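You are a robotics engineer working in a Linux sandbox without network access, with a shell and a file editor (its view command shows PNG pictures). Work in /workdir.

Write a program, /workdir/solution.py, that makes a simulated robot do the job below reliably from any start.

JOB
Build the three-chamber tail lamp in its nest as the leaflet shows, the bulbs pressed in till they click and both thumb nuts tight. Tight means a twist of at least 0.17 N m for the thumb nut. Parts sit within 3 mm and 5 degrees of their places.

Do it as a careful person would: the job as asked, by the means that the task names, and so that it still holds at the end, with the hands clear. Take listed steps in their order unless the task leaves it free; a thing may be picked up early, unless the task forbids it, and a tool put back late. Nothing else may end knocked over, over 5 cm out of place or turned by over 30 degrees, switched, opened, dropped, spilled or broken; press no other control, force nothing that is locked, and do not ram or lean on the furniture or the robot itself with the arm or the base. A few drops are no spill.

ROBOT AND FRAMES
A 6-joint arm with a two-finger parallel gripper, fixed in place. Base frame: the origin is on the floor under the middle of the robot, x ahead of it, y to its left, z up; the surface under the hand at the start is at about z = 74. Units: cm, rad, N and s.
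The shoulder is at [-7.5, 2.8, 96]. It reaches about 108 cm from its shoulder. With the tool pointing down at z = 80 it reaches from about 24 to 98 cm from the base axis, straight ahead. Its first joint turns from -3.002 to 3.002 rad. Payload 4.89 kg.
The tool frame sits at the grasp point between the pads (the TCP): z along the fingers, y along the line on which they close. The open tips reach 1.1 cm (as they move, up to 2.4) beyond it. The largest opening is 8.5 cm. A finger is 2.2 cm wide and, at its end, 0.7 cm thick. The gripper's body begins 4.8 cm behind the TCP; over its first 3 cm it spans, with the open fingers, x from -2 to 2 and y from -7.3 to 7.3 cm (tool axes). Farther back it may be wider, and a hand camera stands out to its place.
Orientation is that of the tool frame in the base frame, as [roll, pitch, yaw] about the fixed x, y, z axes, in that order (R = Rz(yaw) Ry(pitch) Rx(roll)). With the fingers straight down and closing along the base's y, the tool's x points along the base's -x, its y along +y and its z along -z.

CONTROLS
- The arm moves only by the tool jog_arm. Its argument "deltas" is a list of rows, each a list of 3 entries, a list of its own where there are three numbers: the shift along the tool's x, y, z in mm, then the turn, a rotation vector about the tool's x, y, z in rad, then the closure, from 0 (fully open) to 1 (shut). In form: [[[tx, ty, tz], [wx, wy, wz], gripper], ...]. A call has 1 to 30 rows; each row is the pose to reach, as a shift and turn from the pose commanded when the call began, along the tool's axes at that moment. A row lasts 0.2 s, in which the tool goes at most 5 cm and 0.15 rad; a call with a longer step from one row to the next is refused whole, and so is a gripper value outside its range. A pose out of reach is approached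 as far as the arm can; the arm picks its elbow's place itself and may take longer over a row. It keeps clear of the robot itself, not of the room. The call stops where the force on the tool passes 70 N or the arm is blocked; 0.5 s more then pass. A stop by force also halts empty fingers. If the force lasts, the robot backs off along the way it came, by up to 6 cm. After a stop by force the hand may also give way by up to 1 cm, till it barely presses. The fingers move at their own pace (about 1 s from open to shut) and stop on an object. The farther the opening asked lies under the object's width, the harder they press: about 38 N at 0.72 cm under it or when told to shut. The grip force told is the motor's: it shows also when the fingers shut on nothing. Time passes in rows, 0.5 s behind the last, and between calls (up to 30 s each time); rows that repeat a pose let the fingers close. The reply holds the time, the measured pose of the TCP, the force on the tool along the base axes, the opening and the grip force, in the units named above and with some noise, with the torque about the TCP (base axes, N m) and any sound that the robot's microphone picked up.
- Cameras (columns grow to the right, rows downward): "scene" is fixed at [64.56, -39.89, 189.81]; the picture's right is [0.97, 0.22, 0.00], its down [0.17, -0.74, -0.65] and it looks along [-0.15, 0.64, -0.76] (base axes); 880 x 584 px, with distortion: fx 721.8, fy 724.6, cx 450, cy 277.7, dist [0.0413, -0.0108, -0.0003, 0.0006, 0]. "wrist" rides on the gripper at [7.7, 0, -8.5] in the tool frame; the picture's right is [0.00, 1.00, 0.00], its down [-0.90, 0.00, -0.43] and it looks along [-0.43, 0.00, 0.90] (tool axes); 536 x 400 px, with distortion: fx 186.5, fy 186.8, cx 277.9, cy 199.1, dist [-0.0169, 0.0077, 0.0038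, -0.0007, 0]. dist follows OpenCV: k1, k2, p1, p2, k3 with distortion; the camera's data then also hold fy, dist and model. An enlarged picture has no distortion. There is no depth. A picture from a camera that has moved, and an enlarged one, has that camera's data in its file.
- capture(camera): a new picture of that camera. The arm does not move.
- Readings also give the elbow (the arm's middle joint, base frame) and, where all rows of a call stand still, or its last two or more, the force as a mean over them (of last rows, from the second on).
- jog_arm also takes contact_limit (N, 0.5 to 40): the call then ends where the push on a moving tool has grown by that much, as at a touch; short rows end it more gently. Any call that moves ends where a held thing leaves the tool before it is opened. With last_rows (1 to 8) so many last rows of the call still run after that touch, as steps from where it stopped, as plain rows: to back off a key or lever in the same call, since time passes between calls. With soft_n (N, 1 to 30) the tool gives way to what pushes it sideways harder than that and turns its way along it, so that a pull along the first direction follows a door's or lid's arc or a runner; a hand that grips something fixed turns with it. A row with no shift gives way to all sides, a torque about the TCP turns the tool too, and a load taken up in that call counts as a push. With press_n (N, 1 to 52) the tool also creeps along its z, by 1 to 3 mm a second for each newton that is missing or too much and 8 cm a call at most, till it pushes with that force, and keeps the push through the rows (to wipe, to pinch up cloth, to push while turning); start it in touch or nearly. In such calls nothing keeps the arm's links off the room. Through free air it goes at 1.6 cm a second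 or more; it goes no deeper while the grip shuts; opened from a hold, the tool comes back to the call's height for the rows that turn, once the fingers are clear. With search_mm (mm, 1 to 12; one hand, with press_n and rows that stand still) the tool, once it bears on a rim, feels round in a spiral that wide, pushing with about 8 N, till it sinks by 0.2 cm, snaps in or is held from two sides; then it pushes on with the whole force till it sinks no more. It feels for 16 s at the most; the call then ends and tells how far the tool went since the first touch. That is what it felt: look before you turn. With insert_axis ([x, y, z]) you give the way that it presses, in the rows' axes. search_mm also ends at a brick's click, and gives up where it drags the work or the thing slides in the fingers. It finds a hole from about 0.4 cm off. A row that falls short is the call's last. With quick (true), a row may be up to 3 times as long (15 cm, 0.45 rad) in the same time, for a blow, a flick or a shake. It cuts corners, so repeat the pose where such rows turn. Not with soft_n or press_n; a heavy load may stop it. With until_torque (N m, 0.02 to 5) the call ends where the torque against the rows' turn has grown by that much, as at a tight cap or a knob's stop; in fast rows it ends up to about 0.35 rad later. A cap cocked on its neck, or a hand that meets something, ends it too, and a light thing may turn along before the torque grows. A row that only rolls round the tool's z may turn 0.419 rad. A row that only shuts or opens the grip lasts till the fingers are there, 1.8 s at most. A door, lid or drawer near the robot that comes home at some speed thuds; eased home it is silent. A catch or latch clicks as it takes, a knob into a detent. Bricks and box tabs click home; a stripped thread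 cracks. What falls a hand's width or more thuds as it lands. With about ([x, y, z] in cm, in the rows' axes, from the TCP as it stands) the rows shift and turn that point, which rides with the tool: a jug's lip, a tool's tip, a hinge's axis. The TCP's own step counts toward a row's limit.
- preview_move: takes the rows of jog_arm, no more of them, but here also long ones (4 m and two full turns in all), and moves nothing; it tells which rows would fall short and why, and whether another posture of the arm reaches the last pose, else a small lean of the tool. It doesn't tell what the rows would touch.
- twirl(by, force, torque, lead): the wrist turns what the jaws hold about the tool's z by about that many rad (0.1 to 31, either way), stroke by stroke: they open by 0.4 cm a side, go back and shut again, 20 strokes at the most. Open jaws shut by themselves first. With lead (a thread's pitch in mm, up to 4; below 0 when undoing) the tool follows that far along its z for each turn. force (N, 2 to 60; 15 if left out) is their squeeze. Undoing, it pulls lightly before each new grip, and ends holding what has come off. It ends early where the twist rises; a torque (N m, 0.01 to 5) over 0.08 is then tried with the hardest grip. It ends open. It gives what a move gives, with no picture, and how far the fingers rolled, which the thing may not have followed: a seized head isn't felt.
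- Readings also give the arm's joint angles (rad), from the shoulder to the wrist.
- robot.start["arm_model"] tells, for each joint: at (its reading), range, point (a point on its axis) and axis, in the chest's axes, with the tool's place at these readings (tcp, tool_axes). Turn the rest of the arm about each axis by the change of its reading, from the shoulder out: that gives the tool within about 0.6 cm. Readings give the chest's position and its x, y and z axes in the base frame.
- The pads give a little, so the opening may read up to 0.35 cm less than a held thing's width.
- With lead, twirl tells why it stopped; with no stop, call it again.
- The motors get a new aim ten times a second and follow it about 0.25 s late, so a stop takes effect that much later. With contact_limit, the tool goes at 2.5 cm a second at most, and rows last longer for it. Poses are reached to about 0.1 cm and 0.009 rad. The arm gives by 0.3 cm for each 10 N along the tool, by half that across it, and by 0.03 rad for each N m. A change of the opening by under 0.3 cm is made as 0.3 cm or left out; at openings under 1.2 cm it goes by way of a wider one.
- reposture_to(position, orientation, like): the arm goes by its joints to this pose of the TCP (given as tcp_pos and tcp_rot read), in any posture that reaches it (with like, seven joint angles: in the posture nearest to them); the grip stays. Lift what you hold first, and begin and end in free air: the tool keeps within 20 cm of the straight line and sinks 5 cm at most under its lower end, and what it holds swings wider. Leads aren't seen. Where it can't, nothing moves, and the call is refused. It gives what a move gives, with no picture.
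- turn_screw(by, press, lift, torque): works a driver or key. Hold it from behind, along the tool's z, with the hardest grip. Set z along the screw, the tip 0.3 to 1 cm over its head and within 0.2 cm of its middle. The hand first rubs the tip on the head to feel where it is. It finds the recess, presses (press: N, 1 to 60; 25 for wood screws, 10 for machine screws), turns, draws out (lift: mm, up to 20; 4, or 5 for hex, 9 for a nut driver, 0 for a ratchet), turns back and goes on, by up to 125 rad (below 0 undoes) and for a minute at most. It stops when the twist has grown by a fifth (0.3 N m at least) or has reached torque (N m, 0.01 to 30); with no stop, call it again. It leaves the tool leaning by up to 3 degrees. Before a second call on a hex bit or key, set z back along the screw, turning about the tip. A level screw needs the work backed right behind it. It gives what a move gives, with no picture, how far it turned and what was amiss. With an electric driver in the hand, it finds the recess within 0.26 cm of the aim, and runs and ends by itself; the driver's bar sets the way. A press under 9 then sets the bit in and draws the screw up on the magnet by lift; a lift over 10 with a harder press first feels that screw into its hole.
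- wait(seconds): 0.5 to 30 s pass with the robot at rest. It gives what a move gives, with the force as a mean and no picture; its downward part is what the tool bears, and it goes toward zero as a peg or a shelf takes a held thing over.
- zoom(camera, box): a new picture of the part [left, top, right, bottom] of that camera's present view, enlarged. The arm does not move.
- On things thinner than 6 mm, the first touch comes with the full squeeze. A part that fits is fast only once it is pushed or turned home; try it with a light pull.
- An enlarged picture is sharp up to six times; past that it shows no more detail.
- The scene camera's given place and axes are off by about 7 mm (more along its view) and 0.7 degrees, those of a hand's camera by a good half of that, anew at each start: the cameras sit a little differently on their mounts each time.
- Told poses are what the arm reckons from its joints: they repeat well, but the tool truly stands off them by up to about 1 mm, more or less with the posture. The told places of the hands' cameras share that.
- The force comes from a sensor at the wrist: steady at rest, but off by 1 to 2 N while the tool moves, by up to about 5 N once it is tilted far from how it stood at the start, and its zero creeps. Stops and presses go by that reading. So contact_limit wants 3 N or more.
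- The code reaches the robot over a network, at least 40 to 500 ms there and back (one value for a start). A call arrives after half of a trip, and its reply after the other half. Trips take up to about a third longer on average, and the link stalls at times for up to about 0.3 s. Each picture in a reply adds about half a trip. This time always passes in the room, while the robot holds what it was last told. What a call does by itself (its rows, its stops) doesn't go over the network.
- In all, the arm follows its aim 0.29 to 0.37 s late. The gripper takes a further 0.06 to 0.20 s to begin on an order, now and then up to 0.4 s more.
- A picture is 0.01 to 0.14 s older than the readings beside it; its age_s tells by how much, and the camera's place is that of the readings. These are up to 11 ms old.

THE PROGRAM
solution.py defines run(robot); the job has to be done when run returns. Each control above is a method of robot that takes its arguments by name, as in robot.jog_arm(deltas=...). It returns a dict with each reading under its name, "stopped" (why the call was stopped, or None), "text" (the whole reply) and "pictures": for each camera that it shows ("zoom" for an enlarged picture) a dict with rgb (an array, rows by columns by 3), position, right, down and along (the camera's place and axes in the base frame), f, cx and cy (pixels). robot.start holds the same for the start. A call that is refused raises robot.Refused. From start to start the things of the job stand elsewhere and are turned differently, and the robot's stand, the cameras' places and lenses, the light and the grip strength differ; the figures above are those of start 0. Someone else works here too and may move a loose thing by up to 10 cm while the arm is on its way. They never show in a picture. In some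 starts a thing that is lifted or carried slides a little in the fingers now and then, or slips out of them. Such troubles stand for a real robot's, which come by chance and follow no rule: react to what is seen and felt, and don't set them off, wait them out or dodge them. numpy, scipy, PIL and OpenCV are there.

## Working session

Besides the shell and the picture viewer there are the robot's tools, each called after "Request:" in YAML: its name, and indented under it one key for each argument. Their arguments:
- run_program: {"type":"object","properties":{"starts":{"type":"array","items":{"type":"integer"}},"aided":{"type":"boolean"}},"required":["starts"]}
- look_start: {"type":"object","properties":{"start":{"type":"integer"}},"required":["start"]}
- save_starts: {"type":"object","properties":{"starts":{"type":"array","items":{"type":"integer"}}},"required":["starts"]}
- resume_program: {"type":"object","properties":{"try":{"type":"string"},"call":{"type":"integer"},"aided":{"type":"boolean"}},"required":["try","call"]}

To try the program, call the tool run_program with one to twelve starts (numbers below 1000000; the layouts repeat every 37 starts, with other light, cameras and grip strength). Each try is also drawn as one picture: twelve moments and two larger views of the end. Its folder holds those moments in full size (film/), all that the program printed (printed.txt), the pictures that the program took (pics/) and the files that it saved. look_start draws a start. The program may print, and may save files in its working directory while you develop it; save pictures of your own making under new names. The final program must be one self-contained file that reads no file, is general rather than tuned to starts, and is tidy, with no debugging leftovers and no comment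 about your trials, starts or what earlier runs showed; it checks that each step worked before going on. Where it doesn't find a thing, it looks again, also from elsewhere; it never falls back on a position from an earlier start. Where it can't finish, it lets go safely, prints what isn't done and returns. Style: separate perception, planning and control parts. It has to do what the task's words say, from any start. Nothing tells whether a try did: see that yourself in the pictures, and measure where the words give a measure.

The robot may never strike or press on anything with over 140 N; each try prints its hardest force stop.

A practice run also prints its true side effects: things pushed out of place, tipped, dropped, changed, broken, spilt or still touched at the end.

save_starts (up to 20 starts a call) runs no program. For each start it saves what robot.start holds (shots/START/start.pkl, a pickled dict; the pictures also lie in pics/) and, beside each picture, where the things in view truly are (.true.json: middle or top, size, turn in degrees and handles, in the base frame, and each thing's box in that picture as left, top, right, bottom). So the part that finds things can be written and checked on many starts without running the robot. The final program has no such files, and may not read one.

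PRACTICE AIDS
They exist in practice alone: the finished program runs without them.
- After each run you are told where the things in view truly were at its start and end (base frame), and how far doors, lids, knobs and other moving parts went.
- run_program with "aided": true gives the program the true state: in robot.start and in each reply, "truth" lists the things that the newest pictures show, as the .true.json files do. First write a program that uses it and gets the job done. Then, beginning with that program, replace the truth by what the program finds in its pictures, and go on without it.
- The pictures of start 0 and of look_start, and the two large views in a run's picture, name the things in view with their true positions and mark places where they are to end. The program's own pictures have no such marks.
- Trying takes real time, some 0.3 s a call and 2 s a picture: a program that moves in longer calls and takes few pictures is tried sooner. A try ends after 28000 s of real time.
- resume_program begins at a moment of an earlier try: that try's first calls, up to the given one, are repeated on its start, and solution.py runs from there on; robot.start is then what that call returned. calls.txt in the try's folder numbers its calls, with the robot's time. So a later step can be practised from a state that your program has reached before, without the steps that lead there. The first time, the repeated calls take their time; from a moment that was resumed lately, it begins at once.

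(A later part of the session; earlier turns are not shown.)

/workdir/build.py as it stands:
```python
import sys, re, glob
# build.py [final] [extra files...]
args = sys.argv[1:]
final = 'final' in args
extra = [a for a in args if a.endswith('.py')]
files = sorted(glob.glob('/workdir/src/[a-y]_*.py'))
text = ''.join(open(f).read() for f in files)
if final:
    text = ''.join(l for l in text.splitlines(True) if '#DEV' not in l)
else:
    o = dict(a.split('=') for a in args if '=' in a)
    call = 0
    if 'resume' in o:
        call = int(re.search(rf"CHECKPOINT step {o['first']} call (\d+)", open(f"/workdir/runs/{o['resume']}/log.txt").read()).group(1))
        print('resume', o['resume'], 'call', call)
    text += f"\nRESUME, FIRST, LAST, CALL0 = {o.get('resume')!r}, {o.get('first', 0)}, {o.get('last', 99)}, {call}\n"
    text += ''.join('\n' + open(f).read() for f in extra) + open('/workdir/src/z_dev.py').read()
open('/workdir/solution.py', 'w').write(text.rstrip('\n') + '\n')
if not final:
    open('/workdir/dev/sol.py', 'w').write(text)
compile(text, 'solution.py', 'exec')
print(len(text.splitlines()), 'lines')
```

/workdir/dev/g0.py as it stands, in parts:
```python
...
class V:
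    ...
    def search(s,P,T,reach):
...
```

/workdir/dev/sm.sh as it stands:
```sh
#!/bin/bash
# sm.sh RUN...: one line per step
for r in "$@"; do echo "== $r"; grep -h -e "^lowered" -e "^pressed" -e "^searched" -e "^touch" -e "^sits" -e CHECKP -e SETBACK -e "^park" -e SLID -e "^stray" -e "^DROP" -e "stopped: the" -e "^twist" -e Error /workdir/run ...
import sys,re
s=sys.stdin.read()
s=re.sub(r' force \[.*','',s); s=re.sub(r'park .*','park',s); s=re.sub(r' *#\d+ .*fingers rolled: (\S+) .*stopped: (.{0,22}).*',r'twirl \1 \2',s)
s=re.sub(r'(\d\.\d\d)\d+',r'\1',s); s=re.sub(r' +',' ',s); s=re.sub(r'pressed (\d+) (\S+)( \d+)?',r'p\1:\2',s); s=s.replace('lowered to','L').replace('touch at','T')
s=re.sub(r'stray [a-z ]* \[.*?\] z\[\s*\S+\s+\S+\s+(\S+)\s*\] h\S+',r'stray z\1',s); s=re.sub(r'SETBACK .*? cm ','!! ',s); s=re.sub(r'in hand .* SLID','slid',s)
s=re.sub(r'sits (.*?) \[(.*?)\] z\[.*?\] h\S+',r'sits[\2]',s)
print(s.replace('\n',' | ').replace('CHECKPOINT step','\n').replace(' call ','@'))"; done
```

View /workdir/runs/039_start116/film.png

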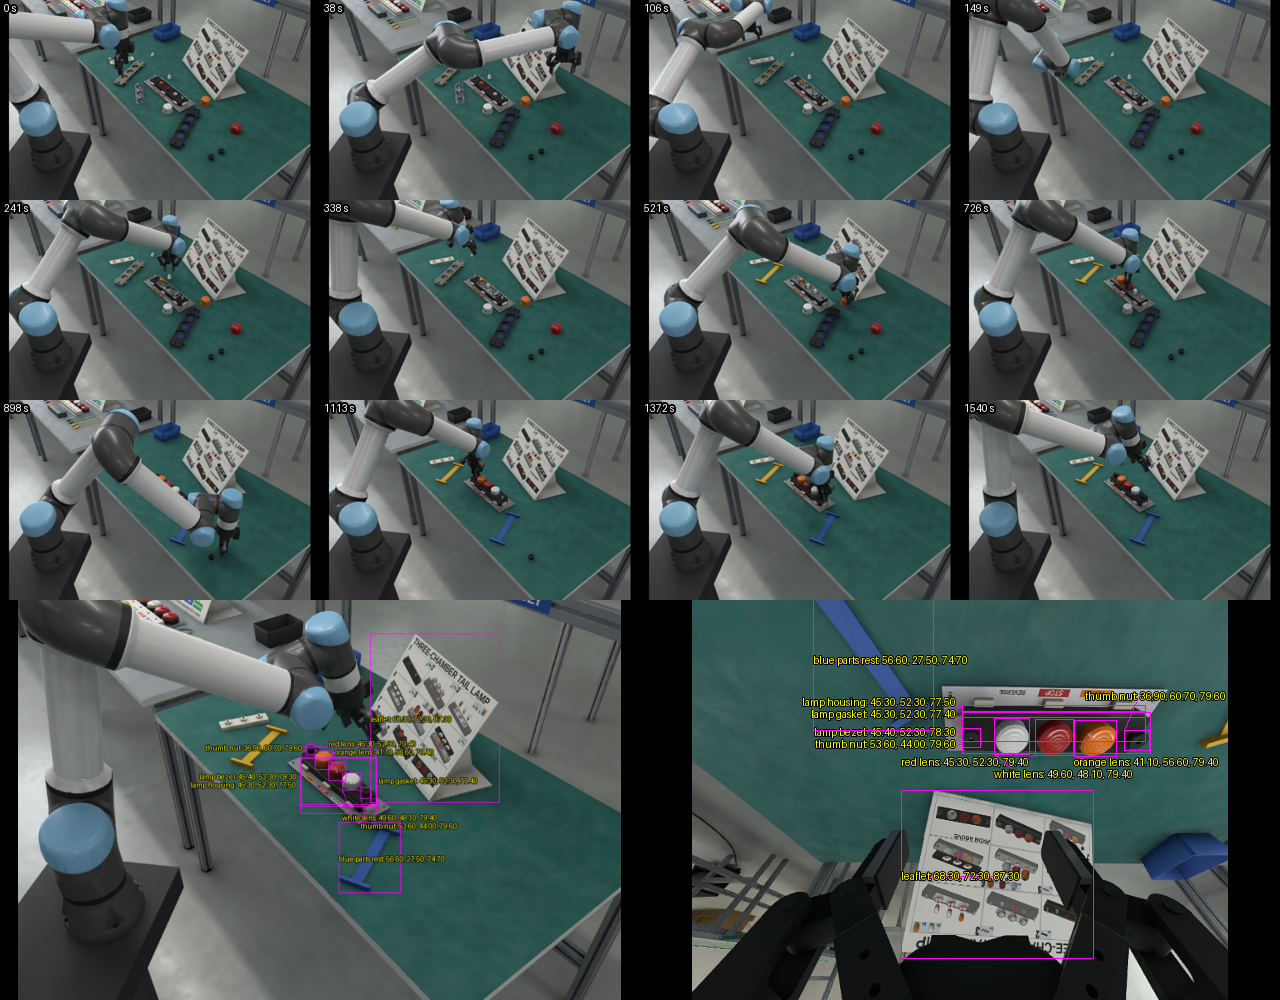

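Request:
run_program:
  starts: [131,133,136,30,31,32,33,34,35,36]

```text
start 131: the program ran to its end; ended at 1296 s after 517 calls; force stops 0; side effects: none; picture: runs/040_start131/film.png
truly, at the start (base frame, cm): triple reflector middle [40.2, 61.8, 74.8], turned -37.0 degrees; lamp gasket middle [20.7, 64.4, 75.6], turned 42.0 degrees; lamp bezel middle [60.8, 28.6, 75.8], turned 47.0 degrees; orange lens middle [60.4, 8.8, 75.8], turned -15.0 degrees; red lens middle [89.1, 23.7, 75.8], turned 82.0 degrees; white lens middle [71.1, 13.1, 75.8], turned 122.0 degrees; orange wedge bulb middle [35.5, 77.9, 75.0], turned 101.0 degrees; clear wedge bulb middle [18.8, 70.8, 75.0], turned -29.0 degrees; clear wedge bulb middle [9.5, 69.4, 75.0], turned -123.0 degrees; thumb nut middle [78.6, 25.3, 74.8], turned -166.0 degrees; thumb nut middle [68.3, 24.7, 74.8], turned 37.0 degrees; yellow parts rest middle [20.7, 64.4, 74.7], turned -48.0 degrees
truly, at the end (base frame, cm): lamp gasket middle [45.3, 45.1, 77.4], turned -45.0 degrees; lamp bezel middle [45.3, 45.2, 78.3], turned -45.0 degrees; orange lens middle [40.9, 49.4, 79.4], turned 17.0 degrees; red lens middle [45.2, 45.2, 79.4], turned 81.0 degrees; white lens middle [49.5, 40.9, 79.4], turned 117.0 degrees; thumb nut middle [36.9, 53.5, 79.6], turned -92.0 degrees; thumb nut middle [53.7, 36.9, 79.6], turned 14.0 degrees; lamp housing middle [45.3, 45.2, 77.5], turned -45.0 degrees; blue parts rest middle [60.8, 28.6, 74.7], turned -43.0 degrees; leaflet middle [65.1, 66.9, 87.3], turned -55.0 degrees
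nut at -12 cm: it is no longer where it was seen
The lamp is built: 3 clicks were heard, and both nuts hold 0.25 N m.

start 133: the program ran to its end; ended at 1651 s after 620 calls; force stops 0; side effects: none; picture: runs/040_start133/film.png
truly, at the start (base frame, cm): triple reflector middle [46.9, 38.8, 74.8], turned 2.0 degrees; lamp gasket middle [32.4, 65.3, 75.6], turned 62.0 degrees; lamp bezel middle [75.2, 29.3, 75.8], turned 60.0 degrees; orange lens middle [82.9, 16.5, 75.8], turned -179.0 degrees; red lens middle [68.9, 46.9, 75.8], turned 70.0 degrees; white lens middle [71.5, 5.7, 75.8], turned 33.0 degrees; orange wedge bulb middle [56.1, 70.0, 75.0], turned -17.0 degrees; clear wedge bulb middle [15.0, 73.4, 75.0], turned -117.0 degrees; clear wedge bulb middle [36.5, 88.7, 75.0], turned -16.0 degrees; thumb nut middle [96.3, 37.3, 74.8], turned 79.0 degrees; thumb nut middle [65.8, 13.6, 74.8], turned 41.0 degrees; bulb rack middle [18.7, 71.9, 75.0], turned -44.0 degrees; yellow parts rest middle [32.4, 65.3, 74.7], turned -28.0 degrees
truly, at the end (base frame, cm): lamp gasket middle [55.8, 48.8, 77.4], turned -45.0 degrees; lamp bezel middle [55.8, 48.8, 78.3], turned -45.0 degrees; orange lens middle [51.5, 53.1, 79.4], turned -135.0 degrees; red lens middle [55.8, 48.9, 79.4], turned 20.0 degrees; white lens middle [60.1, 44.7, 79.4], turned 35.0 degrees; thumb nut middle [64.2, 40.5, 79.6], turned 59.0 degrees; thumb nut middle [47.5, 57.1, 79.6], turned 57.0 degrees; lamp housing middle [55.9, 48.8, 77.5], turned -45.0 degrees; blue parts rest middle [75.2, 29.3, 74.7], turned -30.0 degrees; leaflet middle [82.4, 66.6, 87.3], turned -52.0 degrees
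The lamp is built: 3 clicks were heard, and both nuts hold 0.25 N m.

start 136: the program ran to its end; ended at 1327 s after 543 calls; force stops 0; side effects: none; picture: runs/040_start136/film.png
truly, at the start (base frame, cm): triple reflector middle [39.5, 48.6, 74.8], turned -38.0 degrees; lamp gasket middle [23.1, 76.7, 75.6], turned 44.0 degrees; lamp bezel middle [61.9, 35.0, 75.8], turned 56.0 degrees; orange lens middle [64.4, 59.4, 75.8], turned 85.0 degrees; red lens middle [52.6, 42.7, 75.8], turned -138.0 degrees; white lens middle [73.2, 16.9, 75.8], turned 152.0 degrees; orange wedge bulb middle [15.0, 94.8, 75.0], turned 128.0 degrees; clear wedge bulb middle [44.5, 78.3, 75.0], turned -79.0 degrees; clear wedge bulb middle [30.2, 67.8, 75.0], turned 150.0 degrees; thumb nut middle [88.7, 22.1, 74.8], turned 73.0 degrees; thumb nut middle [73.8, 33.3, 74.8], turned 113.0 degrees
truly, at the end (base frame, cm): lamp gasket middle [52.3, 59.4, 77.4], turned -45.0 degrees; lamp bezel middle [52.4, 59.4, 78.3], turned -44.0 degrees; orange lens middle [48.1, 63.6, 79.4], turned 103.0 degrees; red lens middle [52.4, 59.4, 79.4], turned -166.0 degrees; white lens middle [56.6, 55.2, 79.4], turned 154.0 degrees; thumb nut middle [60.7, 51.1, 79.6], turned 107.0 degrees; thumb nut middle [44.0, 67.7, 79.6], turned 138.0 degrees; lamp housing middle [52.4, 59.4, 77.5], turned -45.0 degrees; blue parts rest middle [61.9, 35.0, 74.7], turned -34.0 degrees; leaflet middle [75.4, 76.0, 87.3], turned -45.0 degrees
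The lamp is built: 3 clicks were heard, and both nuts hold 0.25 N m.

start 30: the program ran to its end; ended at 1565 s after 546 calls; force stops 0; side effects: none; picture: runs/040_start30/film.png
truly, at the start (base frame, cm): triple reflector middle [35.7, 57.8, 74.8], turned 44.0 degrees; lamp gasket middle [32.4, 69.4, 75.6], turned 44.0 degrees; lamp bezel middle [74.9, 30.9, 75.8], turned 30.0 degrees; orange lens middle [80.4, 10.8, 75.8], turned -31.0 degrees; red lens middle [100.5, 36.0, 75.8], turned -42.0 degrees; white lens middle [92.8, 18.0, 75.8], turned 156.0 degrees; orange wedge bulb middle [47.2, 65.3, 75.0], turned 48.0 degrees; clear wedge bulb middle [59.9, 67.2, 75.0], turned 17.0 degrees; clear wedge bulb middle [40.9, 54.8, 75.4], turned -106.0 degrees; thumb nut middle [56.9, 21.2, 74.8], turned 131.0 degrees; thumb nut middle [75.8, 47.1, 74.8], turned 136.0 degrees; yellow parts rest middle [32.4, 69.4, 74.7], turned -46.0 degrees
truly, at the end (base frame, cm): lamp gasket middle [55.9, 48.9, 77.4], turned -45.0 degrees; lamp bezel middle [55.9, 48.9, 78.3], turned -45.0 degrees; orange lens middle [51.7, 53.1, 79.4], turned 18.0 degrees; red lens middle [55.9, 48.9, 79.4], turned -88.0 degrees; white lens middle [60.2, 44.6, 79.4], turned 154.0 degrees; thumb nut middle [64.3, 40.5, 79.6], turned 130.0 degrees; thumb nut middle [47.5, 57.1, 79.6], turned 128.0 degrees; lamp housing middle [55.9, 48.8, 77.5], turned -45.0 degrees; blue parts rest middle [74.9, 30.9, 74.7], turned -60.0 degrees; leaflet middle [73.4, 72.7, 87.3], turned -49.0 degrees
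The lamp is built: 3 clicks were heard, and both nuts hold 0.25 N m.

start 31: the program ran to its end; ended at 1865 s after 637 calls; force stops 1, the hardest at 70 N; side effects: none; picture: runs/040_start31/film.png
truly, at the start (base frame, cm): triple reflector middle [54.9, 56.1, 74.8], turned -50.0 degrees; lamp gasket middle [24.1, 67.6, 75.6], turned 43.0 degrees; lamp bezel middle [68.4, 25.3, 75.8], turned 26.0 degrees; orange lens middle [101.1, 17.3, 75.8], turned -108.0 degrees; red lens middle [68.4, 41.7, 75.8], turned -156.0 degrees; white lens middle [84.2, 24.3, 75.8], turned -80.0 degrees; orange wedge bulb middle [39.5, 59.6, 75.0], turned 37.0 degrees; clear wedge bulb middle [23.9, 75.0, 75.0], turned 10.0 degrees; clear wedge bulb middle [35.8, 56.2, 75.0], turned 7.0 degrees; thumb nut middle [68.1, 4.3, 74.8], turned -92.0 degrees; thumb nut middle [91.7, 31.2, 74.8], turned -78.0 degrees; blue parts rest middle [68.4, 25.3, 74.7], turned -64.0 degrees; lamp housing middle [52.3, 45.3, 77.5], turned -45.0 degrees
truly, at the end (base frame, cm): lamp gasket middle [52.4, 45.2, 77.4], turned -45.0 degrees; lamp bezel middle [52.4, 45.3, 78.3], turned -45.0 degrees; orange lens middle [48.1, 49.4, 79.4], turned -73.0 degrees; red lens middle [52.4, 45.2, 79.4], turned 177.0 degrees; white lens middle [56.7, 41.0, 79.4], turned -80.0 degrees; thumb nut middle [60.7, 36.9, 79.6], turned -69.0 degrees; thumb nut middle [44.0, 53.6, 79.6], turned -92.0 degrees; lamp housing middle [52.4, 45.2, 77.5], turned -45.0 degrees; blue parts rest middle [68.4, 25.3, 74.7], turned -64.0 degrees; leaflet middle [74.7, 65.0, 87.3], turned -48.0 degrees
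white lens at +6 cm: it is no longer where it was seen
bezel at +0 cm: it does not go into its seat
The lamp is built: 3 clicks were heard, and both nuts hold 0.25 N m.

start 32: the program ran to its end; ended at 1307 s after 563 calls; force stops 0; side effects: none; picture: runs/040_start32/film.png
truly, at the start (base frame, cm): triple reflector middle [45.4, 41.0, 74.8], turned 121.0 degrees; lamp gasket middle [31.9, 61.6, 75.6], turned 52.0 degrees; lamp bezel middle [78.3, 30.9, 75.8], turned 42.0 degrees; orange lens middle [89.0, 18.8, 75.8], turned 59.0 degrees; red lens middle [68.9, 13.8, 75.8], turned 69.0 degrees; white lens middle [100.1, 10.8, 75.8], turned 16.0 degrees; orange wedge bulb middle [18.8, 71.9, 75.0], turned 142.0 degrees; clear wedge bulb middle [25.7, 76.0, 75.0], turned -54.0 degrees; clear wedge bulb middle [38.6, 56.3, 75.0], turned 146.0 degrees; thumb nut middle [99.1, 43.1, 74.8], turned 146.0 degrees; thumb nut middle [62.3, 22.7, 74.8], turned -63.0 degrees; blue parts rest middle [78.3, 30.9, 74.7], turned -48.0 degrees
truly, at the end (base frame, cm): lamp gasket middle [59.5, 45.3, 77.4], turned -45.0 degrees; lamp bezel middle [59.4, 45.4, 78.3], turned -45.0 degrees; orange lens middle [55.2, 49.5, 79.4], turned 103.0 degrees; red lens middle [59.4, 45.3, 79.4], turned 71.0 degrees; white lens middle [63.7, 41.1, 79.4], turned 14.0 degrees; thumb nut middle [67.7, 37.0, 79.6], turned 142.0 degrees; thumb nut middle [51.0, 53.6, 79.6], turned -51.0 degrees; lamp housing middle [59.4, 45.3, 77.5], turned -45.0 degrees; blue parts rest middle [78.3, 30.9, 74.7], turned -48.0 degrees; leaflet middle [76.5, 67.8, 87.3], turned -42.0 degrees
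The lamp is built: 3 clicks were heard, and both nuts hold 0.25 N m.

start 33: the program ran to its end; ended at 1376 s after 555 calls; force stops 0; side effects: none; picture: runs/040_start33/film.png
truly, at the start (base frame, cm): triple reflector middle [37.7, 47.2, 74.8], turned 49.0 degrees; lamp gasket middle [37.5, 77.7, 75.6], turned 49.0 degrees; lamp bezel middle [72.0, 32.9, 75.8], turned 55.0 degrees; orange lens middle [82.9, 26.4, 75.8], turned -33.0 degrees; red lens middle [52.2, 27.7, 75.8], turned -117.0 degrees; white lens middle [100.1, 31.7, 75.8], turned -129.0 degrees; orange wedge bulb middle [50.9, 68.8, 75.0], turned -108.0 degrees; clear wedge bulb middle [27.2, 73.7, 75.0], turned -71.0 degrees; clear wedge bulb middle [11.7, 82.8, 75.0], turned 135.0 degrees; thumb nut middle [70.7, 43.6, 74.8], turned 115.0 degrees; thumb nut middle [57.8, 22.4, 74.8], turned -32.0 degrees; blue parts rest middle [72.0, 32.9, 74.7], turned -35.0 degrees; lamp housing middle [52.3, 52.3, 77.5], turned -45.0 degrees
truly, at the end (base frame, cm): lamp gasket middle [52.4, 52.4, 77.4], turned -45.0 degrees; lamp bezel middle [52.4, 52.3, 78.3], turned -45.0 degrees; orange lens middle [48.1, 56.6, 79.4], turned -10.0 degrees; red lens middle [52.4, 52.3, 79.4], turned -133.0 degrees; white lens middle [56.6, 48.1, 79.4], turned -166.0 degrees; thumb nut middle [44.0, 60.6, 79.6], turned 136.0 degrees; thumb nut middle [60.7, 44.0, 79.6], turned -20.0 degrees; lamp housing middle [52.4, 52.3, 77.5], turned -45.0 degrees; blue parts rest middle [72.0, 32.9, 74.7], turned -35.0 degrees; leaflet middle [76.6, 71.1, 87.3], turned -32.0 degrees
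gasket at +0 cm: it does not go into its seat
bezel at +0 cm: the move was stopped: stopped in row 5: the held thing left the tool; the commanded pose is now the measured one
The lamp is built: 3 clicks were heard, and both nuts hold 0.25 N m.

start 34: the program ran to its end; ended at 1357 s after 566 calls; force stops 0; side effects: none; picture: runs/040_start34/film.png
truly, at the start (base frame, cm): triple reflector middle [46.6, 65.4, 74.8], turned 46.0 degrees; lamp gasket middle [39.9, 71.8, 75.6], turned 45.0 degrees; lamp bezel middle [81.3, 31.6, 75.8], turned 54.0 degrees; orange lens middle [85.9, 17.8, 75.8], turned -113.0 degrees; red lens middle [76.1, 49.9, 75.8], turned 164.0 degrees; white lens middle [56.6, 31.6, 75.8], turned 128.0 degrees; orange wedge bulb middle [42.0, 92.5, 75.0], turned 103.0 degrees; clear wedge bulb middle [40.6, 54.6, 75.0], turned -156.0 degrees; clear wedge bulb middle [19.3, 68.4, 75.0], turned 50.0 degrees; thumb nut middle [99.6, 22.6, 74.8], turned -160.0 degrees; thumb nut middle [63.0, 21.0, 74.8], turned -120.0 degrees; blue parts rest middle [81.3, 31.6, 74.7], turned -36.0 degrees
truly, at the end (base frame, cm): lamp gasket middle [62.9, 48.9, 77.4], turned -45.0 degrees; lamp bezel middle [62.9, 48.9, 78.3], turned -45.0 degrees; orange lens middle [58.7, 53.1, 79.4], turned -72.0 degrees; red lens middle [62.9, 48.8, 79.4], turned 130.0 degrees; white lens middle [67.2, 44.7, 79.4], turned 111.0 degrees; thumb nut middle [71.3, 40.5, 79.6], turned -164.0 degrees; thumb nut middle [54.6, 57.1, 79.6], turned -99.0 degrees; lamp housing middle [63.0, 48.8, 77.5], turned -45.0 degrees; blue parts rest middle [81.3, 31.6, 74.7], turned -36.0 degrees; leaflet middle [79.0, 69.0, 87.3], turned -47.0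 degrees
reflector at +0 cm: it is no longer where it was seen
The lamp is built: 3 clicks were heard, and both nuts hold 0.25 N m.

start 35: the program ran to its end; ended at 1389 s after 543 calls; force stops 0; side effects: none; picture: runs/040_start35/film.png
truly, at the start (base frame, cm): triple reflector middle [29.4, 54.7, 74.8], turned -38.0 degrees; lamp gasket middle [20.0, 72.9, 75.6], turned 41.0 degrees; lamp bezel middle [65.9, 41.4, 75.8], turned 49.0 degrees; orange lens middle [55.4, 63.2, 75.8], turned -116.0 degrees; red lens middle [69.1, 13.4, 75.8], turned 65.0 degrees; white lens middle [41.0, 40.6, 75.8], turned -165.0 degrees; orange wedge bulb middle [32.3, 64.9, 75.0], turned 100.0 degrees; clear wedge bulb middle [10.2, 81.1, 75.0], turned -162.0 degrees; clear wedge bulb middle [21.4, 99.1, 75.0], turned 65.0 degrees; thumb nut middle [90.3, 40.3, 74.8], turned 91.0 degrees; thumb nut middle [73.7, 32.7, 74.8], turned -55.0 degrees; yellow parts rest middle [20.0, 72.9, 74.7], turned -49.0 degrees; lamp housing middle [48.8, 55.9, 77.5], turned -45.0 degrees; bulb rack middle [21.6, 87.3, 75.0], turned -45.0 degrees
truly, at the end (base frame, cm): lamp gasket middle [48.8, 55.8, 77.4], turned -45.0 degrees; lamp bezel middle [48.8, 55.9, 78.3], turned -45.0 degrees; orange lens middle [44.4, 60.2, 79.4], turned -109.0 degrees; red lens middle [48.7, 55.9, 79.4], turned 65.0 degrees; white lens middle [53.0, 51.7, 79.4], turned 155.0 degrees; thumb nut middle [57.2, 47.6, 79.6], turned 111.0 degrees; thumb nut middle [40.4, 64.2, 79.6], turned -36.0 degrees; lamp housing middle [48.8, 55.9, 77.5], turned -45.0 degrees; blue parts rest middle [65.9, 41.4, 74.7], turned -41.0 degrees; leaflet middle [62.9, 85.3, 87.3], turned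 -37.0 degrees
reflector at +0 cm: it does not go into its seat
The lamp is built: 3 clicks were heard, and both nuts hold 0.25 N m.

start 36: the program ran to its end; ended at 1325 s after 511 calls; force stops 0; side effects: none; picture: runs/040_start36/film.png
truly, at the start (base frame, cm): triple reflector middle [34.3, 37.0, 74.8], turned 11.0 degrees; lamp gasket middle [24.2, 55.2, 75.6], turned 39.0 degrees; lamp bezel middle [55.3, 20.7, 75.8], turned 64.0 degrees; orange lens middle [41.6, 24.6, 75.8], turned -169.0 degrees; red lens middle [82.5, 28.2, 75.8], turned 33.0 degrees; white lens middle [79.7, 17.8, 75.8], turned 131.0 degrees; orange wedge bulb middle [16.1, 81.0, 75.0], turned -85.0 degrees; clear wedge bulb middle [36.2, 71.2, 75.0], turned 79.0 degrees; thumb nut middle [72.8, 1.2, 74.8], turned 124.0 degrees; thumb nut middle [63.1, 8.8, 74.8], turned -87.0 degrees; lamp housing middle [45.3, 45.3, 77.5], turned -45.0 degrees; yellow parts rest middle [24.2, 55.2, 74.7], turned -51.0 degrees; blue parts rest middle [55.3, 20.7, 74.7], turned -26.0 degrees; leaflet middle [71.7, 63.7, 87.3], turned -30.0 degrees
truly, at the end (base frame, cm): lamp gasket middle [45.2, 45.3, 77.4], turned -45.0 degrees; lamp bezel middle [45.2, 45.4, 78.3], turned -45.0 degrees; orange lens middle [41.0, 49.5, 79.4], turned -139.0 degrees; red lens middle [45.3, 45.3, 79.4], turned 23.0 degrees; white lens middle [49.5, 41.0, 79.4], turned 129.0 degrees; thumb nut middle [53.6, 37.0, 79.6], turned 139.0 degrees; thumb nut middle [36.9, 53.6, 79.6], turned -62.0 degrees; lamp housing middle [45.2, 45.3, 77.5], turned -45.0 degrees; blue parts rest middle [55.3, 20.7, 74.7], turned -26.0 degrees; leaflet middle [71.7, 63.7, 87.3], turned -30.0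 degrees; yellow parts rest middle [24.2, 55.2, 74.7], turned -51.0 degrees
The lamp is built: 3 clicks were heard, and both nuts hold 0.25 N m.
```

```bash
cd /workdir && cat runs/040_start31/printed.txt | cut -c1-300; grep -n -i -E "stop|force" runs/040_start31/calls.txt | head; awk '{print $4}' runs/040_start31/calls.txt | sort | uniq -c; sed -n 1,5p runs/040_start31/calls.txt; ls runs/040_start31/film; ls runs/040_start31/pics | wc -l
```

```text
white lens at +6 cm: it is no longer where it was seen
bezel at +0 cm: it does not go into its seat
The lamp is built: 3 clicks were heard, and both nuts hold 0.25 N m.
      1 capture
    457 jog_arm
     15 twirl
    164 zoom
1 3.9 s jog_arm
2 4.4 s capture
3 5.1 s zoom
4 9.1 s jog_arm
5 9.6 s zoom
00_0s.png
01_56s.png
02_97s.png
03_165s.png
04_271s.png
05_436s.png
06_608s.png
07_850s.png
08_1047s.png
09_1295s.png
10_1520s.png
11_1865s.png
334
```

View /workdir/runs/040_start31/film.png

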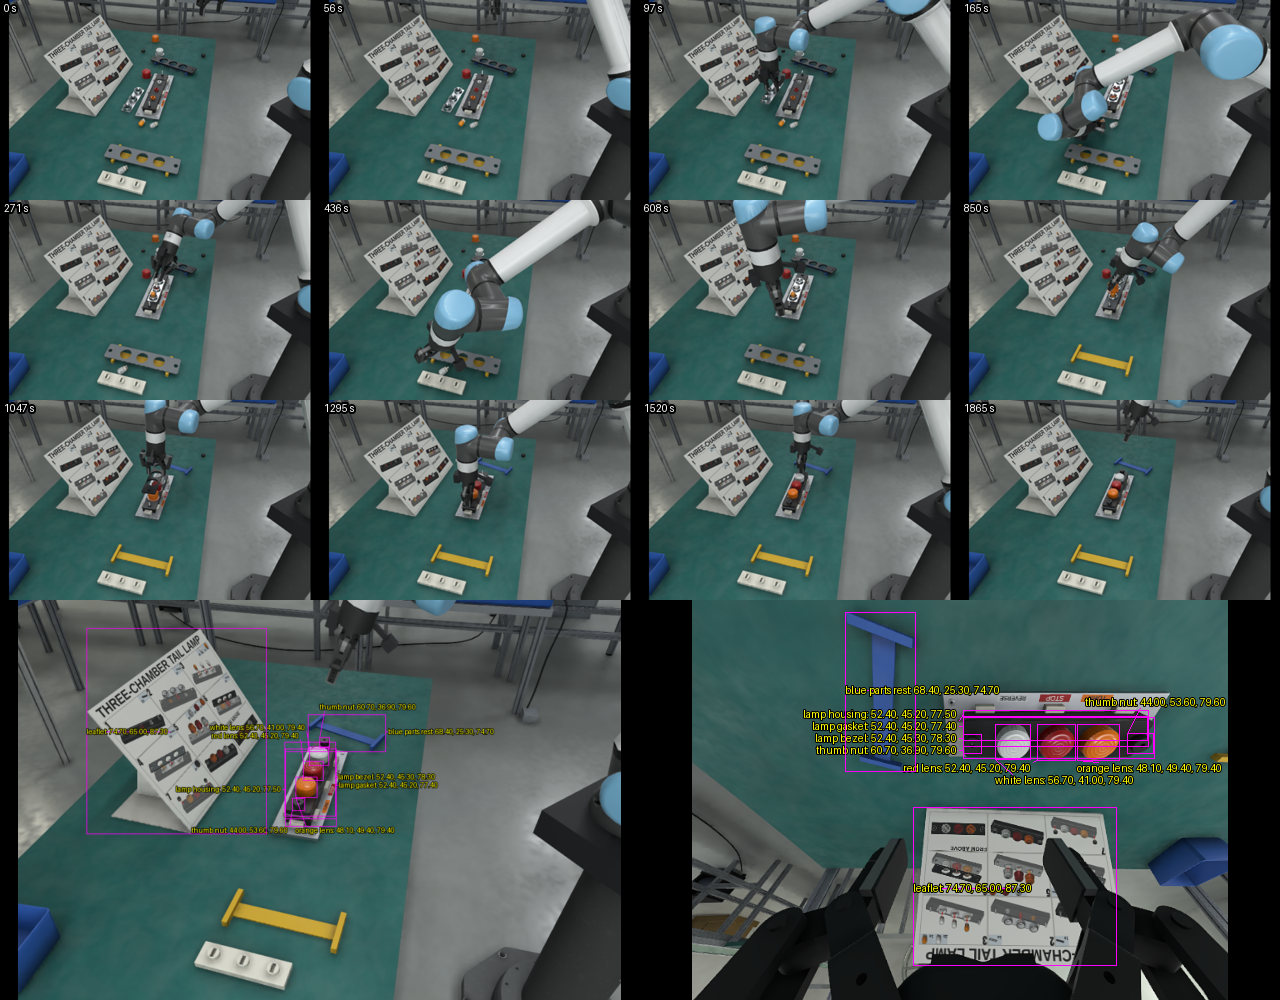

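```bash
cd /workdir && python3 - <<'EOF'
import glob
for r in sorted(glob.glob('runs/040_start*'))+sorted(glob.glob('runs/039_start*')):
    L=[l.split() for l in open(r+'/calls.txt')]
    t=[0]+[float(l[1]) for l in L]
    tw=[(int(l[0]),round(t[i+1]-t[i])) for i,l in enumerate(L) if l[3]=='twirl']
    print(r[5:],tw)
L=[l.split() for l in open('runs/040_start31/calls.txt')]
t=[0]+[float(l[1]) for l in L]
print([(l[0],l[3],round(t[i+1]-t[i],1)) for i,l in enumerate(L) if t[i+1]-t[i]>9])
EOF
grep -n "def hook\|def dbg\|class \|def run" src/z_dev.py
```

```text
040_start131 [(377, 30), (381, 30), (385, 29), (389, 30), (393, 30), (397, 29), (401, 13), (442, 29), (448, 29), (452, 30), (457, 29), (464, 29), (471, 30), (475, 12), (503, 12)]
040_start133 [(455, 29), (459, 30), (463, 29), (469, 30), (473, 30), (478, 29), (485, 14), (549, 29), (555, 29), (560, 29), (564, 29), (571, 29), (575, 29), (579, 12), (603, 12)]
040_start136 [(392, 30), (396, 30), (400, 30), (404, 30), (408, 30), (415, 30), (419, 13), (471, 29), (475, 29), (481, 29), (486, 29), (490, 30), (495, 30), (502, 13), (529, 13)]
040_start30 [(412, 30), (416, 31), (421, 31), (426, 30), (430, 30), (434, 31), (441, 14), (483, 30), (487, 30), (491, 30), (496, 30), (500, 30), (504, 31), (509, 13), (531, 13)]
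040_start31 [(497, 30), (501, 31), (505, 30), (509, 30), (513, 31), (517, 30), (523, 14), (566, 30), (570, 31), (576, 31), (580, 31), (585, 30), (590, 30), (594, 13), (623, 13)]
040_start32 [(389, 29), (396, 30), (400, 30), (404, 29), (411, 29), (415, 30), (419, 13), (478, 20), (486, 20), (494, 20), (499, 20), (507, 21), (512, 20), (518, 12), (546, 12)]
040_start33 [(423, 29), (427, 29), (431, 29), (435, 29), (439, 29), (444, 29), (448, 12), (492, 30), (496, 29), (500, 29), (504, 29), (508, 29), (515, 28), (519, 13), (541, 12)]
040_start34 [(405, 29), (409, 29), (413, 29), (417, 29), (421, 29), (427, 29), (432, 12), (498, 30), (502, 29), (507, 29), (512, 29), (518, 30), (522, 29), (526, 12), (551, 12)]
040_start35 [(379, 30), (383, 29), (387, 29), (394, 29), (399, 30), (404, 29), (408, 13), (473, 29), (480, 29), (484, 29), (488, 29), (495, 29), (499, 29), (503, 15), (528, 12)]
040_start36 [(364, 30), (368, 30), (372, 30), (379, 30), (383, 30), (387, 30), (392, 13), (438, 30), (444, 30), (448, 30), (453, 30), (460, 30), (465, 30), (469, 13), (494, 12)]
039_start100 [(428, 29), (432, 29), (436, 29), (440, 29), (444, 29), (448, 29), (452, 12), (497, 29), (504, 29), (511, 29), (515, 29), (521, 28), (525, 29), (529, 13), (554, 12)]
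039_start102 [(373, 29), (377, 29), (383, 29), (390, 29), (394, 29), (401, 29), (405, 12), (473, 30), (477, 30), (482, 29), (486, 29), (493, 30), (498, 29), (502, 13), (529, 13)]
039_start103 [(409, 30), (413, 31), (417, 30), (421, 31), (425, 30), (429, 30), (433, 14), (475, 21), (480, 21), (486, 21), (493, 21), (498, 21), (503, 21), (510, 14), (535, 13)]
039_start113 [(399, 30), (405, 30), (409, 30), (413, 30), (420, 30), (425, 30), (430, 13), (480, 31), (486, 30), (490, 30), (494, 30), (498, 30), (502, 31), (506, 13), (530, 13)]
039_start116 [(479, 29), (486, 29), (493, 29), (497, 29), (502, 29), (506, 29), (512, 12), (553, 28), (560, 29), (565, 29), (570, 29), (574, 29), (578, 29), (582, 12), (610, 13)]
039_start119 [(361, 29), (365, 30), (369, 29), (373, 29), (377, 30), (383, 29), (387, 13), (436, 30), (441, 30), (445, 30), (452, 30), (456, 30), (460, 38), (483, 12)]
039_start124 [(390, 30), (397, 30), (401, 30), (408, 30), (415, 30), (421, 30), (426, 13), (506, 29), (511, 30), (515, 30), (519, 30), (523, 30), (527, 37), (550, 13)]
039_start127 [(434, 30), (438, 29), (442, 30), (446, 30), (450, 29), (455, 30), (460, 13), (502, 20), (510, 21), (515, 20), (523, 20), (528, 21), (536, 21), (541, 13), (569, 13)]
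039_start129 [(355, 30), (359, 31), (363, 30), (367, 31), (371, 30), (377, 30), (384, 13), (427, 21), (433, 21), (439, 21), (444, 21), (449, 21), (456, 21), (461, 13), (483, 13)]
039_start98 [(393, 30), (397, 30), (401, 30), (405, 30), (409, 30), (413, 30), (417, 13), (458, 30), (462, 30), (466, 30), (470, 30), (474, 29), (479, 30), (483, 14), (507, 15)]
[('497', 'twirl', 30.5), ('501', 'twirl', 30.6), ('505', 'twirl', 30.5), ('509', 'twirl', 30.3), ('513', 'twirl', 30.6), ('517', 'twirl', 30.2), ('523', 'twirl', 13.5), ('566', 'twirl', 30.5), ('570', 'twirl', 31.2), ('576', 'twirl', 30.8), ('580', 'twirl', 30.9), ('585', 'twirl', 30.5), ('590', 'twirl', 30.2), ('594', 'twirl', 13.4), ('623', 'twirl', 12.8)]
8:def dbg(*a):
12:class Recorder:
141:def run(robot):
```

```bash
cd /workdir && sed -n 1,146p src/z_dev.py && python3 build.py
```

```text
import pickle as _pk, time as _time, sys as _sys, traceback as _tb
_LOG = open("log.txt", "w") if __name__ != "sol" else _sys.stdout
np.set_printoptions(precision=3, suppress=True, linewidth=200)


def dbg(*a):
    print(*a, file=_LOG, flush=True)


class Recorder:
    def __init__(self, robot):
        self._r, self.start, self.Refused, self.n, self.truth, self.t = robot, robot.start, robot.Refused, CALL0, {}, 0

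    def __getattr__(self, name):
        def call(**kw):
            r = getattr(self._r, name)(**kw)
            self.n += 1
            if "truth" in r:
                self.last_truth = r["truth"]
                for t in r["truth"] if isinstance(r["truth"], list) else []:
                    if "centre" in t:
                        seen = self.truth.setdefault(t["name"], [])
                        if not any(np.abs(np.subtract(m, t["centre"])).max() < 0.25 for m in seen):
                            seen.append(t["centre"])
                            dbg("   TRUTH", t["name"], t["centre"], "yaw", t.get("yaw"), "tilt", t.get("tilt"))
            if "tcp_pos" in r:
                skip = ("time", "tcp_", "ft_", "grip", "joint", "elbow", "chest")
                extra = [l for l in r["text"].split("\n") if not l.startswith(skip)]
                o = {k: v for k, v in kw.items() if k not in ("deltas", "insert_axis")}
                dbg(f"  #{self.n} t{r['time']} {name[:5]}{len(kw.get('deltas', ''))}", o or "", r["tcp_pos"], "F", r["ft_force"], "T", r["ft_torque"], "w", r["grip_width"], r["gripper_force"], *extra)
            return r
        return call


_shots = [0]


def show(tag, views, items):
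    """items: (shape, pose)"""
    ims = []
    for v in views:
        im = np.ascontiguousarray(v.rgb[..., ::-1])
        for k, (shape, pose) in enumerate(items):
            for u in v.project(visible_edges(v, shape, pose)[0]):
                cv2.circle(im, (int(u[0] * 8), int(u[1] * 8)), 6, ((255, 0, 255), (0, 255, 255), (255, 255, 0))[k % 3], -1, cv2.LINE_AA, 3)
        ims.append(cv2.copyMakeBorder(im, 0, 600 - im.shape[0], 0, 0, 0)[:max(w.rgb.shape[0] for w in views)])
    _shots[0] += 1
    f = f"ov{_shots[0]:03d}_{tag.replace(' ', '_')}.jpg"
    cv2.imwrite(f, np.hstack(ims), [1, 88])
    dbg("  >", f)
    return f


def dump(name, obj):
    def slim(o):
        if isinstance(o, View):
            return ("view", {k: v for k, v in o.__dict__.items() if k not in ("smooth", "blockers")}, [(s.corners, s.planes) for s in o.blockers])
        if isinstance(o, Thing):
            return ("thing", dict(o.__dict__))
        if isinstance(o, (list, tuple)):
            return type(o)(slim(x) for x in o)
        if isinstance(o, dict):
            return {k: slim(x) for k, x in o.items()}
        return o
    _pk.dump(slim(obj), open(name + ".pkl", "wb"))


def undump(path):
    def fat(o):
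        if isinstance(o, tuple) and len(o) and isinstance(o[0], str) and o[0] == "view":
            v = View.__new__(View)
            v.__dict__.update(o[1])
            v.smooth = cv2.GaussianBlur(v.rgb.astype(np.float32), (0, 0), 0.8)
            v.blockers = [Solid(*s) for s in o[2]]
            return v
        if isinstance(o, tuple) and len(o) and isinstance(o[0], str) and o[0] == "thing":
            return Thing(**o[1])
        if isinstance(o, (list, tuple)):
            return type(o)(fat(x) for x in o)
        if isinstance(o, dict):
            return {k: fat(x) for k, x in o.items()}
        return o
    return fat(_pk.load(open(path, "rb")))


def brief(pose):
    return f"{pose[:3, 3].round(3)} z{pose[:3, 2].round(3)} h{np.degrees(heading(pose[:3, 0])):.2f}"


def checkpoint(work, index):
    work.arm.note(ask(work.arm.robot, "wait", seconds=0.5))
    dbg("CHECKPOINT step", index, "call", work.arm.robot.n)
    plain = lambda o: {k: v for k, v in o.__dict__.items()}
    d = plain(work)
    for k in ("arm", "cameras", "kinematics", "router"):
        d.pop(k)
    d["clutter"] = [s.corners for s in work.clutter]
    c = plain(work.cameras); c.pop("robot"); c.pop("arm")
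    dump(f"ck{index}", (d, c, plain(work.kinematics), work.arm.asked_opening))


def restore(work, robot):
    d, c, k, opening = undump(f"/workdir/runs/{RESUME}/ck{FIRST}.pkl")
    work.upset = set()
    work.__dict__.update(d)
    work.clutter = [Solid(s) for s in d["clutter"]]
    work.arm = Arm(robot)
    work.arm.asked_opening = opening
    work.cameras = Cameras.__new__(Cameras)
    work.cameras.__dict__.update(c, robot=robot, arm=work.arm)
    work.kinematics = Kinematics.__new__(Kinematics)
    work.kinematics.__dict__.update(k)
    work.router = Router(work.kinematics)


if RESUME:
    Workplace.__init__ = restore
    Assembly.prepare = lambda self: None
_steps, _do, _withdraw, _index = leaflet_steps, Assembly.do, Assembly.withdraw, [FIRST]
leaflet_steps = lambda: _steps()[FIRST:LAST + 1]


def _do2(self, step):
    checkpoint(self.work, _index[0])
    _do(self, step)
    _index[0] += 1


def _withdraw2(self):
    checkpoint(self.work, _index[0] if _index[0] > min(LAST, 11) else 99)
    _withdraw(self)
    self.work.cameras.scene()


Assembly.do, Assembly.withdraw = _do2, _withdraw2
_run = run


def run(robot):
    try:
        _run(Recorder(robot))
    except Exception:
        dbg(_tb.format_exc())
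        raise
2577 lines
```

Request:
run_program:
  starts: [31]
  aided: true

```text
start 31: the program ran to its end; ended at 1891 s after 660 calls; force stops 0; side effects: none; picture: runs/041_start31/film.png
truly, at the start (base frame, cm): triple reflector middle [54.9, 56.1, 74.8], turned -50.0 degrees; lamp gasket middle [24.1, 67.6, 75.6], turned 43.0 degrees; lamp bezel middle [68.4, 25.3, 75.8], turned 26.0 degrees; orange lens middle [101.1, 17.3, 75.8], turned -108.0 degrees; red lens middle [68.4, 41.7, 75.8], turned -156.0 degrees; white lens middle [84.2, 24.3, 75.8], turned -80.0 degrees; orange wedge bulb middle [39.5, 59.6, 75.0], turned 37.0 degrees; clear wedge bulb middle [23.9, 75.0, 75.0], turned 10.0 degrees; clear wedge bulb middle [35.8, 56.2, 75.0], turned 7.0 degrees; thumb nut middle [68.1, 4.3, 74.8], turned -92.0 degrees; thumb nut middle [91.7, 31.2, 74.8], turned -78.0 degrees; blue parts rest middle [68.4, 25.3, 74.7], turned -64.0 degrees; lamp housing middle [52.3, 45.3, 77.5], turned -45.0 degrees
truly, at the end (base frame, cm): lamp gasket middle [52.5, 45.2, 77.4], turned -45.0 degrees; lamp bezel middle [52.5, 45.2, 78.3], turned -45.0 degrees; orange lens middle [48.2, 49.5, 79.4], turned -72.0 degrees; red lens middle [52.4, 45.2, 79.4], turned -168.0 degrees; white lens middle [56.7, 41.0, 79.4], turned -90.0 degrees; thumb nut middle [60.7, 36.9, 79.6], turned -67.0 degrees; thumb nut middle [44.0, 53.6, 79.6], turned -65.0 degrees; lamp housing middle [52.4, 45.2, 77.5], turned -45.0 degrees; blue parts rest middle [68.4, 25.3, 74.7], turned -64.0 degrees; leaflet middle [74.7, 65.0, 87.3], turned -48.0 degrees
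red lens at +0 cm: it is no longer where it was seen
bezel at +0 cm: it does not go into its seat
The lamp is built: 3 clicks were heard, and both nuts hold 0.25 N m.
```

```bash
cd /workdir && python3 build.py final && md5sum solution.py dev/final_039.py runs/040_start31/solution.py && dev/sm.sh 041_start31 && python3 - <<'EOF'
import re, numpy as np
rows=[]
for l in open('/workdir/runs/041_start31/log.txt'):
    m=re.search(r'F \[(.*?)\]',l)
    if m and l.lstrip().startswith('#'):
        f=np.linalg.norm([float(x) for x in m.group(1).split(',')])
        rows.append((f,l.strip()[:230]))
for f,l in sorted(rows,reverse=True)[:8]: print(round(f),l)
EOF
grep -n CHECKPOINT runs/041_start31/log.txt
```

```text
2396 lines
b1df57b91e41e1d74961fd85cf89f2d4  solution.py
b1df57b91e41e1d74961fd85cf89f2d4  dev/final_039.py
b1df57b91e41e1d74961fd85cf89f2d4  runs/040_start31/solution.py
== 041_start31

 0@38 | L 0.00 | sits[-0.07 0.08 0.07] 0.77 0.14 | 
 1@64 | L 0.56 | searched 0.13 [-0.07 0.16] | T 0.07 | p12:0.04 | p22:0.01 | p32:-0.08 | 
 2@107 | L 0.80 | searched 0.12 [-0.01 -0.08] | T 0.06 | p12:0.02 | p22:-0.10 | 
 3@145 | stray z-0.09 0.91 | stray z-0.06 0.86 | stray z-0.03 0.86 | stray z0.00 0.82 | stray z-0.04 0.89 | stray z0.00 0.8 | park | L 0.05 | stray z-0.10 0.9 | stray z-0.06 0.86 | park | L -0.02 | stray z-0.08 0.93 | stray z-0.06 0.84 | L 0.26 | T 0.06 | p12:0.04 | p22:-0.06 | 
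 4@298 | L 1.24 | T 1.22 | p15:1.02 | p25:0.69 | p16:0.37 | p25:-0.04 | sits[ 0.03 -0.04 -0.00] 0.72 0.08 | 
 5@333 | L 0.03 | sits[-0.01 0.01 0.01] 0.79 0.08 | 
 6@357 | !! it is no longer where it was seen | L 0.03 | sits[-0.03 0.05 0.03] 0.8 0.08 | 
 7@393 | L 0.04 | sits[-0.06 0.04 0.05] 0.76 0.16 | 
 8@418 | L 2.66 | searched 1.88 [-0.07 -0.03] | !! it does not go into its seat | L 2.71 | searched 0.99 [-0.02 0.09] | L 0.99 | searched -0.02 [0.10 0.00] | sits[-0.00 0.08 -0.06] 0.73 0.14 | 
 9@455 | park | L -0.01 | L 0.55 | T 0.59 | twirl 0.0 the twist at the wrist | T -0.02 | 
 10@553 | L 0.55 | T 0.58 | twirl 0.0 the twist at the wrist | T -0.01 | 
 11@635 | T -0.01 | twirl 0.01 the twist at the wrist | T -0.01 | 
 12@658 | 
33 #97 t218.8 jog_a8 {'press_n': 32} [48.21, 49.55, 82.87] F [-0.9, -1.5, 32.8] T [-0.04, 0.07, 0.01] w 0.0 32.4 mean force: [-1.6, -1.71, 30.99] heard: snap
25 #321 t780.7 jog_a26 {'press_n': 25} [52.56, 45.36, 80.49] F [-1.8, -1.0, 25.4] T [0.0, 0.04, 0.0] w 4.71 5.4 mean force: [-1.81, -1.16, 25.14]
25 #323 t793.4 jog_a26 {'press_n': 25} [52.51, 45.29, 79.75] F [0.4, 1.2, 24.9] T [0.05, 0.11, 0.02] w 4.71 5.7 mean force: [0.32, 1.16, 24.86]
22 #135 t309.8 jog_a8 {'press_n': 22} [52.48, 45.28, 82.85] F [-2.5, -0.6, 22.3] T [0.02, 0.05, 0.0] w 0.0 31.8 mean force: [-1.66, -1.04, 20.94] heard: snap
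22 #96 t216.1 jog_a8 {'press_n': 22} [48.27, 49.56, 82.97] F [-1.5, -1.1, 21.7] T [0.01, 0.08, 0.01] w 0.0 32.1 mean force: [-1.46, -1.2, 21.17]
22 #288 t703.0 jog_a8 {'press_n': 22} [56.71, 41.05, 82.89] F [-0.2, 0.4, 21.7] T [0.06, -0.05, 0.0] w 0.0 32.3 mean force: [-0.91, -0.18, 20.78] heard: snap
16 #322 t787.1 jog_a26 {'press_n': 16} [52.43, 45.25, 80.17] F [1.1, 0.8, 15.6] T [0.15, -0.12, 0.02] w 4.64 2.6 mean force: [1.24, 1.0, 15.57]
13 #320 t774.4 jog_a8 {'press_n': 15} [52.51, 45.31, 80.82] F [-1.3, 0.0, 13.3] T [0.06, 0.02, -0.01] w 4.64 2.5 mean force: [-1.62, -0.93, 12.69]
56:CHECKPOINT step 0 call 38
100:CHECKPOINT step 1 call 64
165:CHECKPOINT step 2 call 107
224:CHECKPOINT step 3 call 145
557:CHECKPOINT step 4 call 298
618:CHECKPOINT step 5 call 333
659:CHECKPOINT step 6 call 357
723:CHECKPOINT step 7 call 393
766:CHECKPOINT step 8 call 418
834:CHECKPOINT step 9 call 455
971:CHECKPOINT step 10 call 553
1073:CHECKPOINT step 11 call 635
1096:CHECKPOINT step 12 call 658
```

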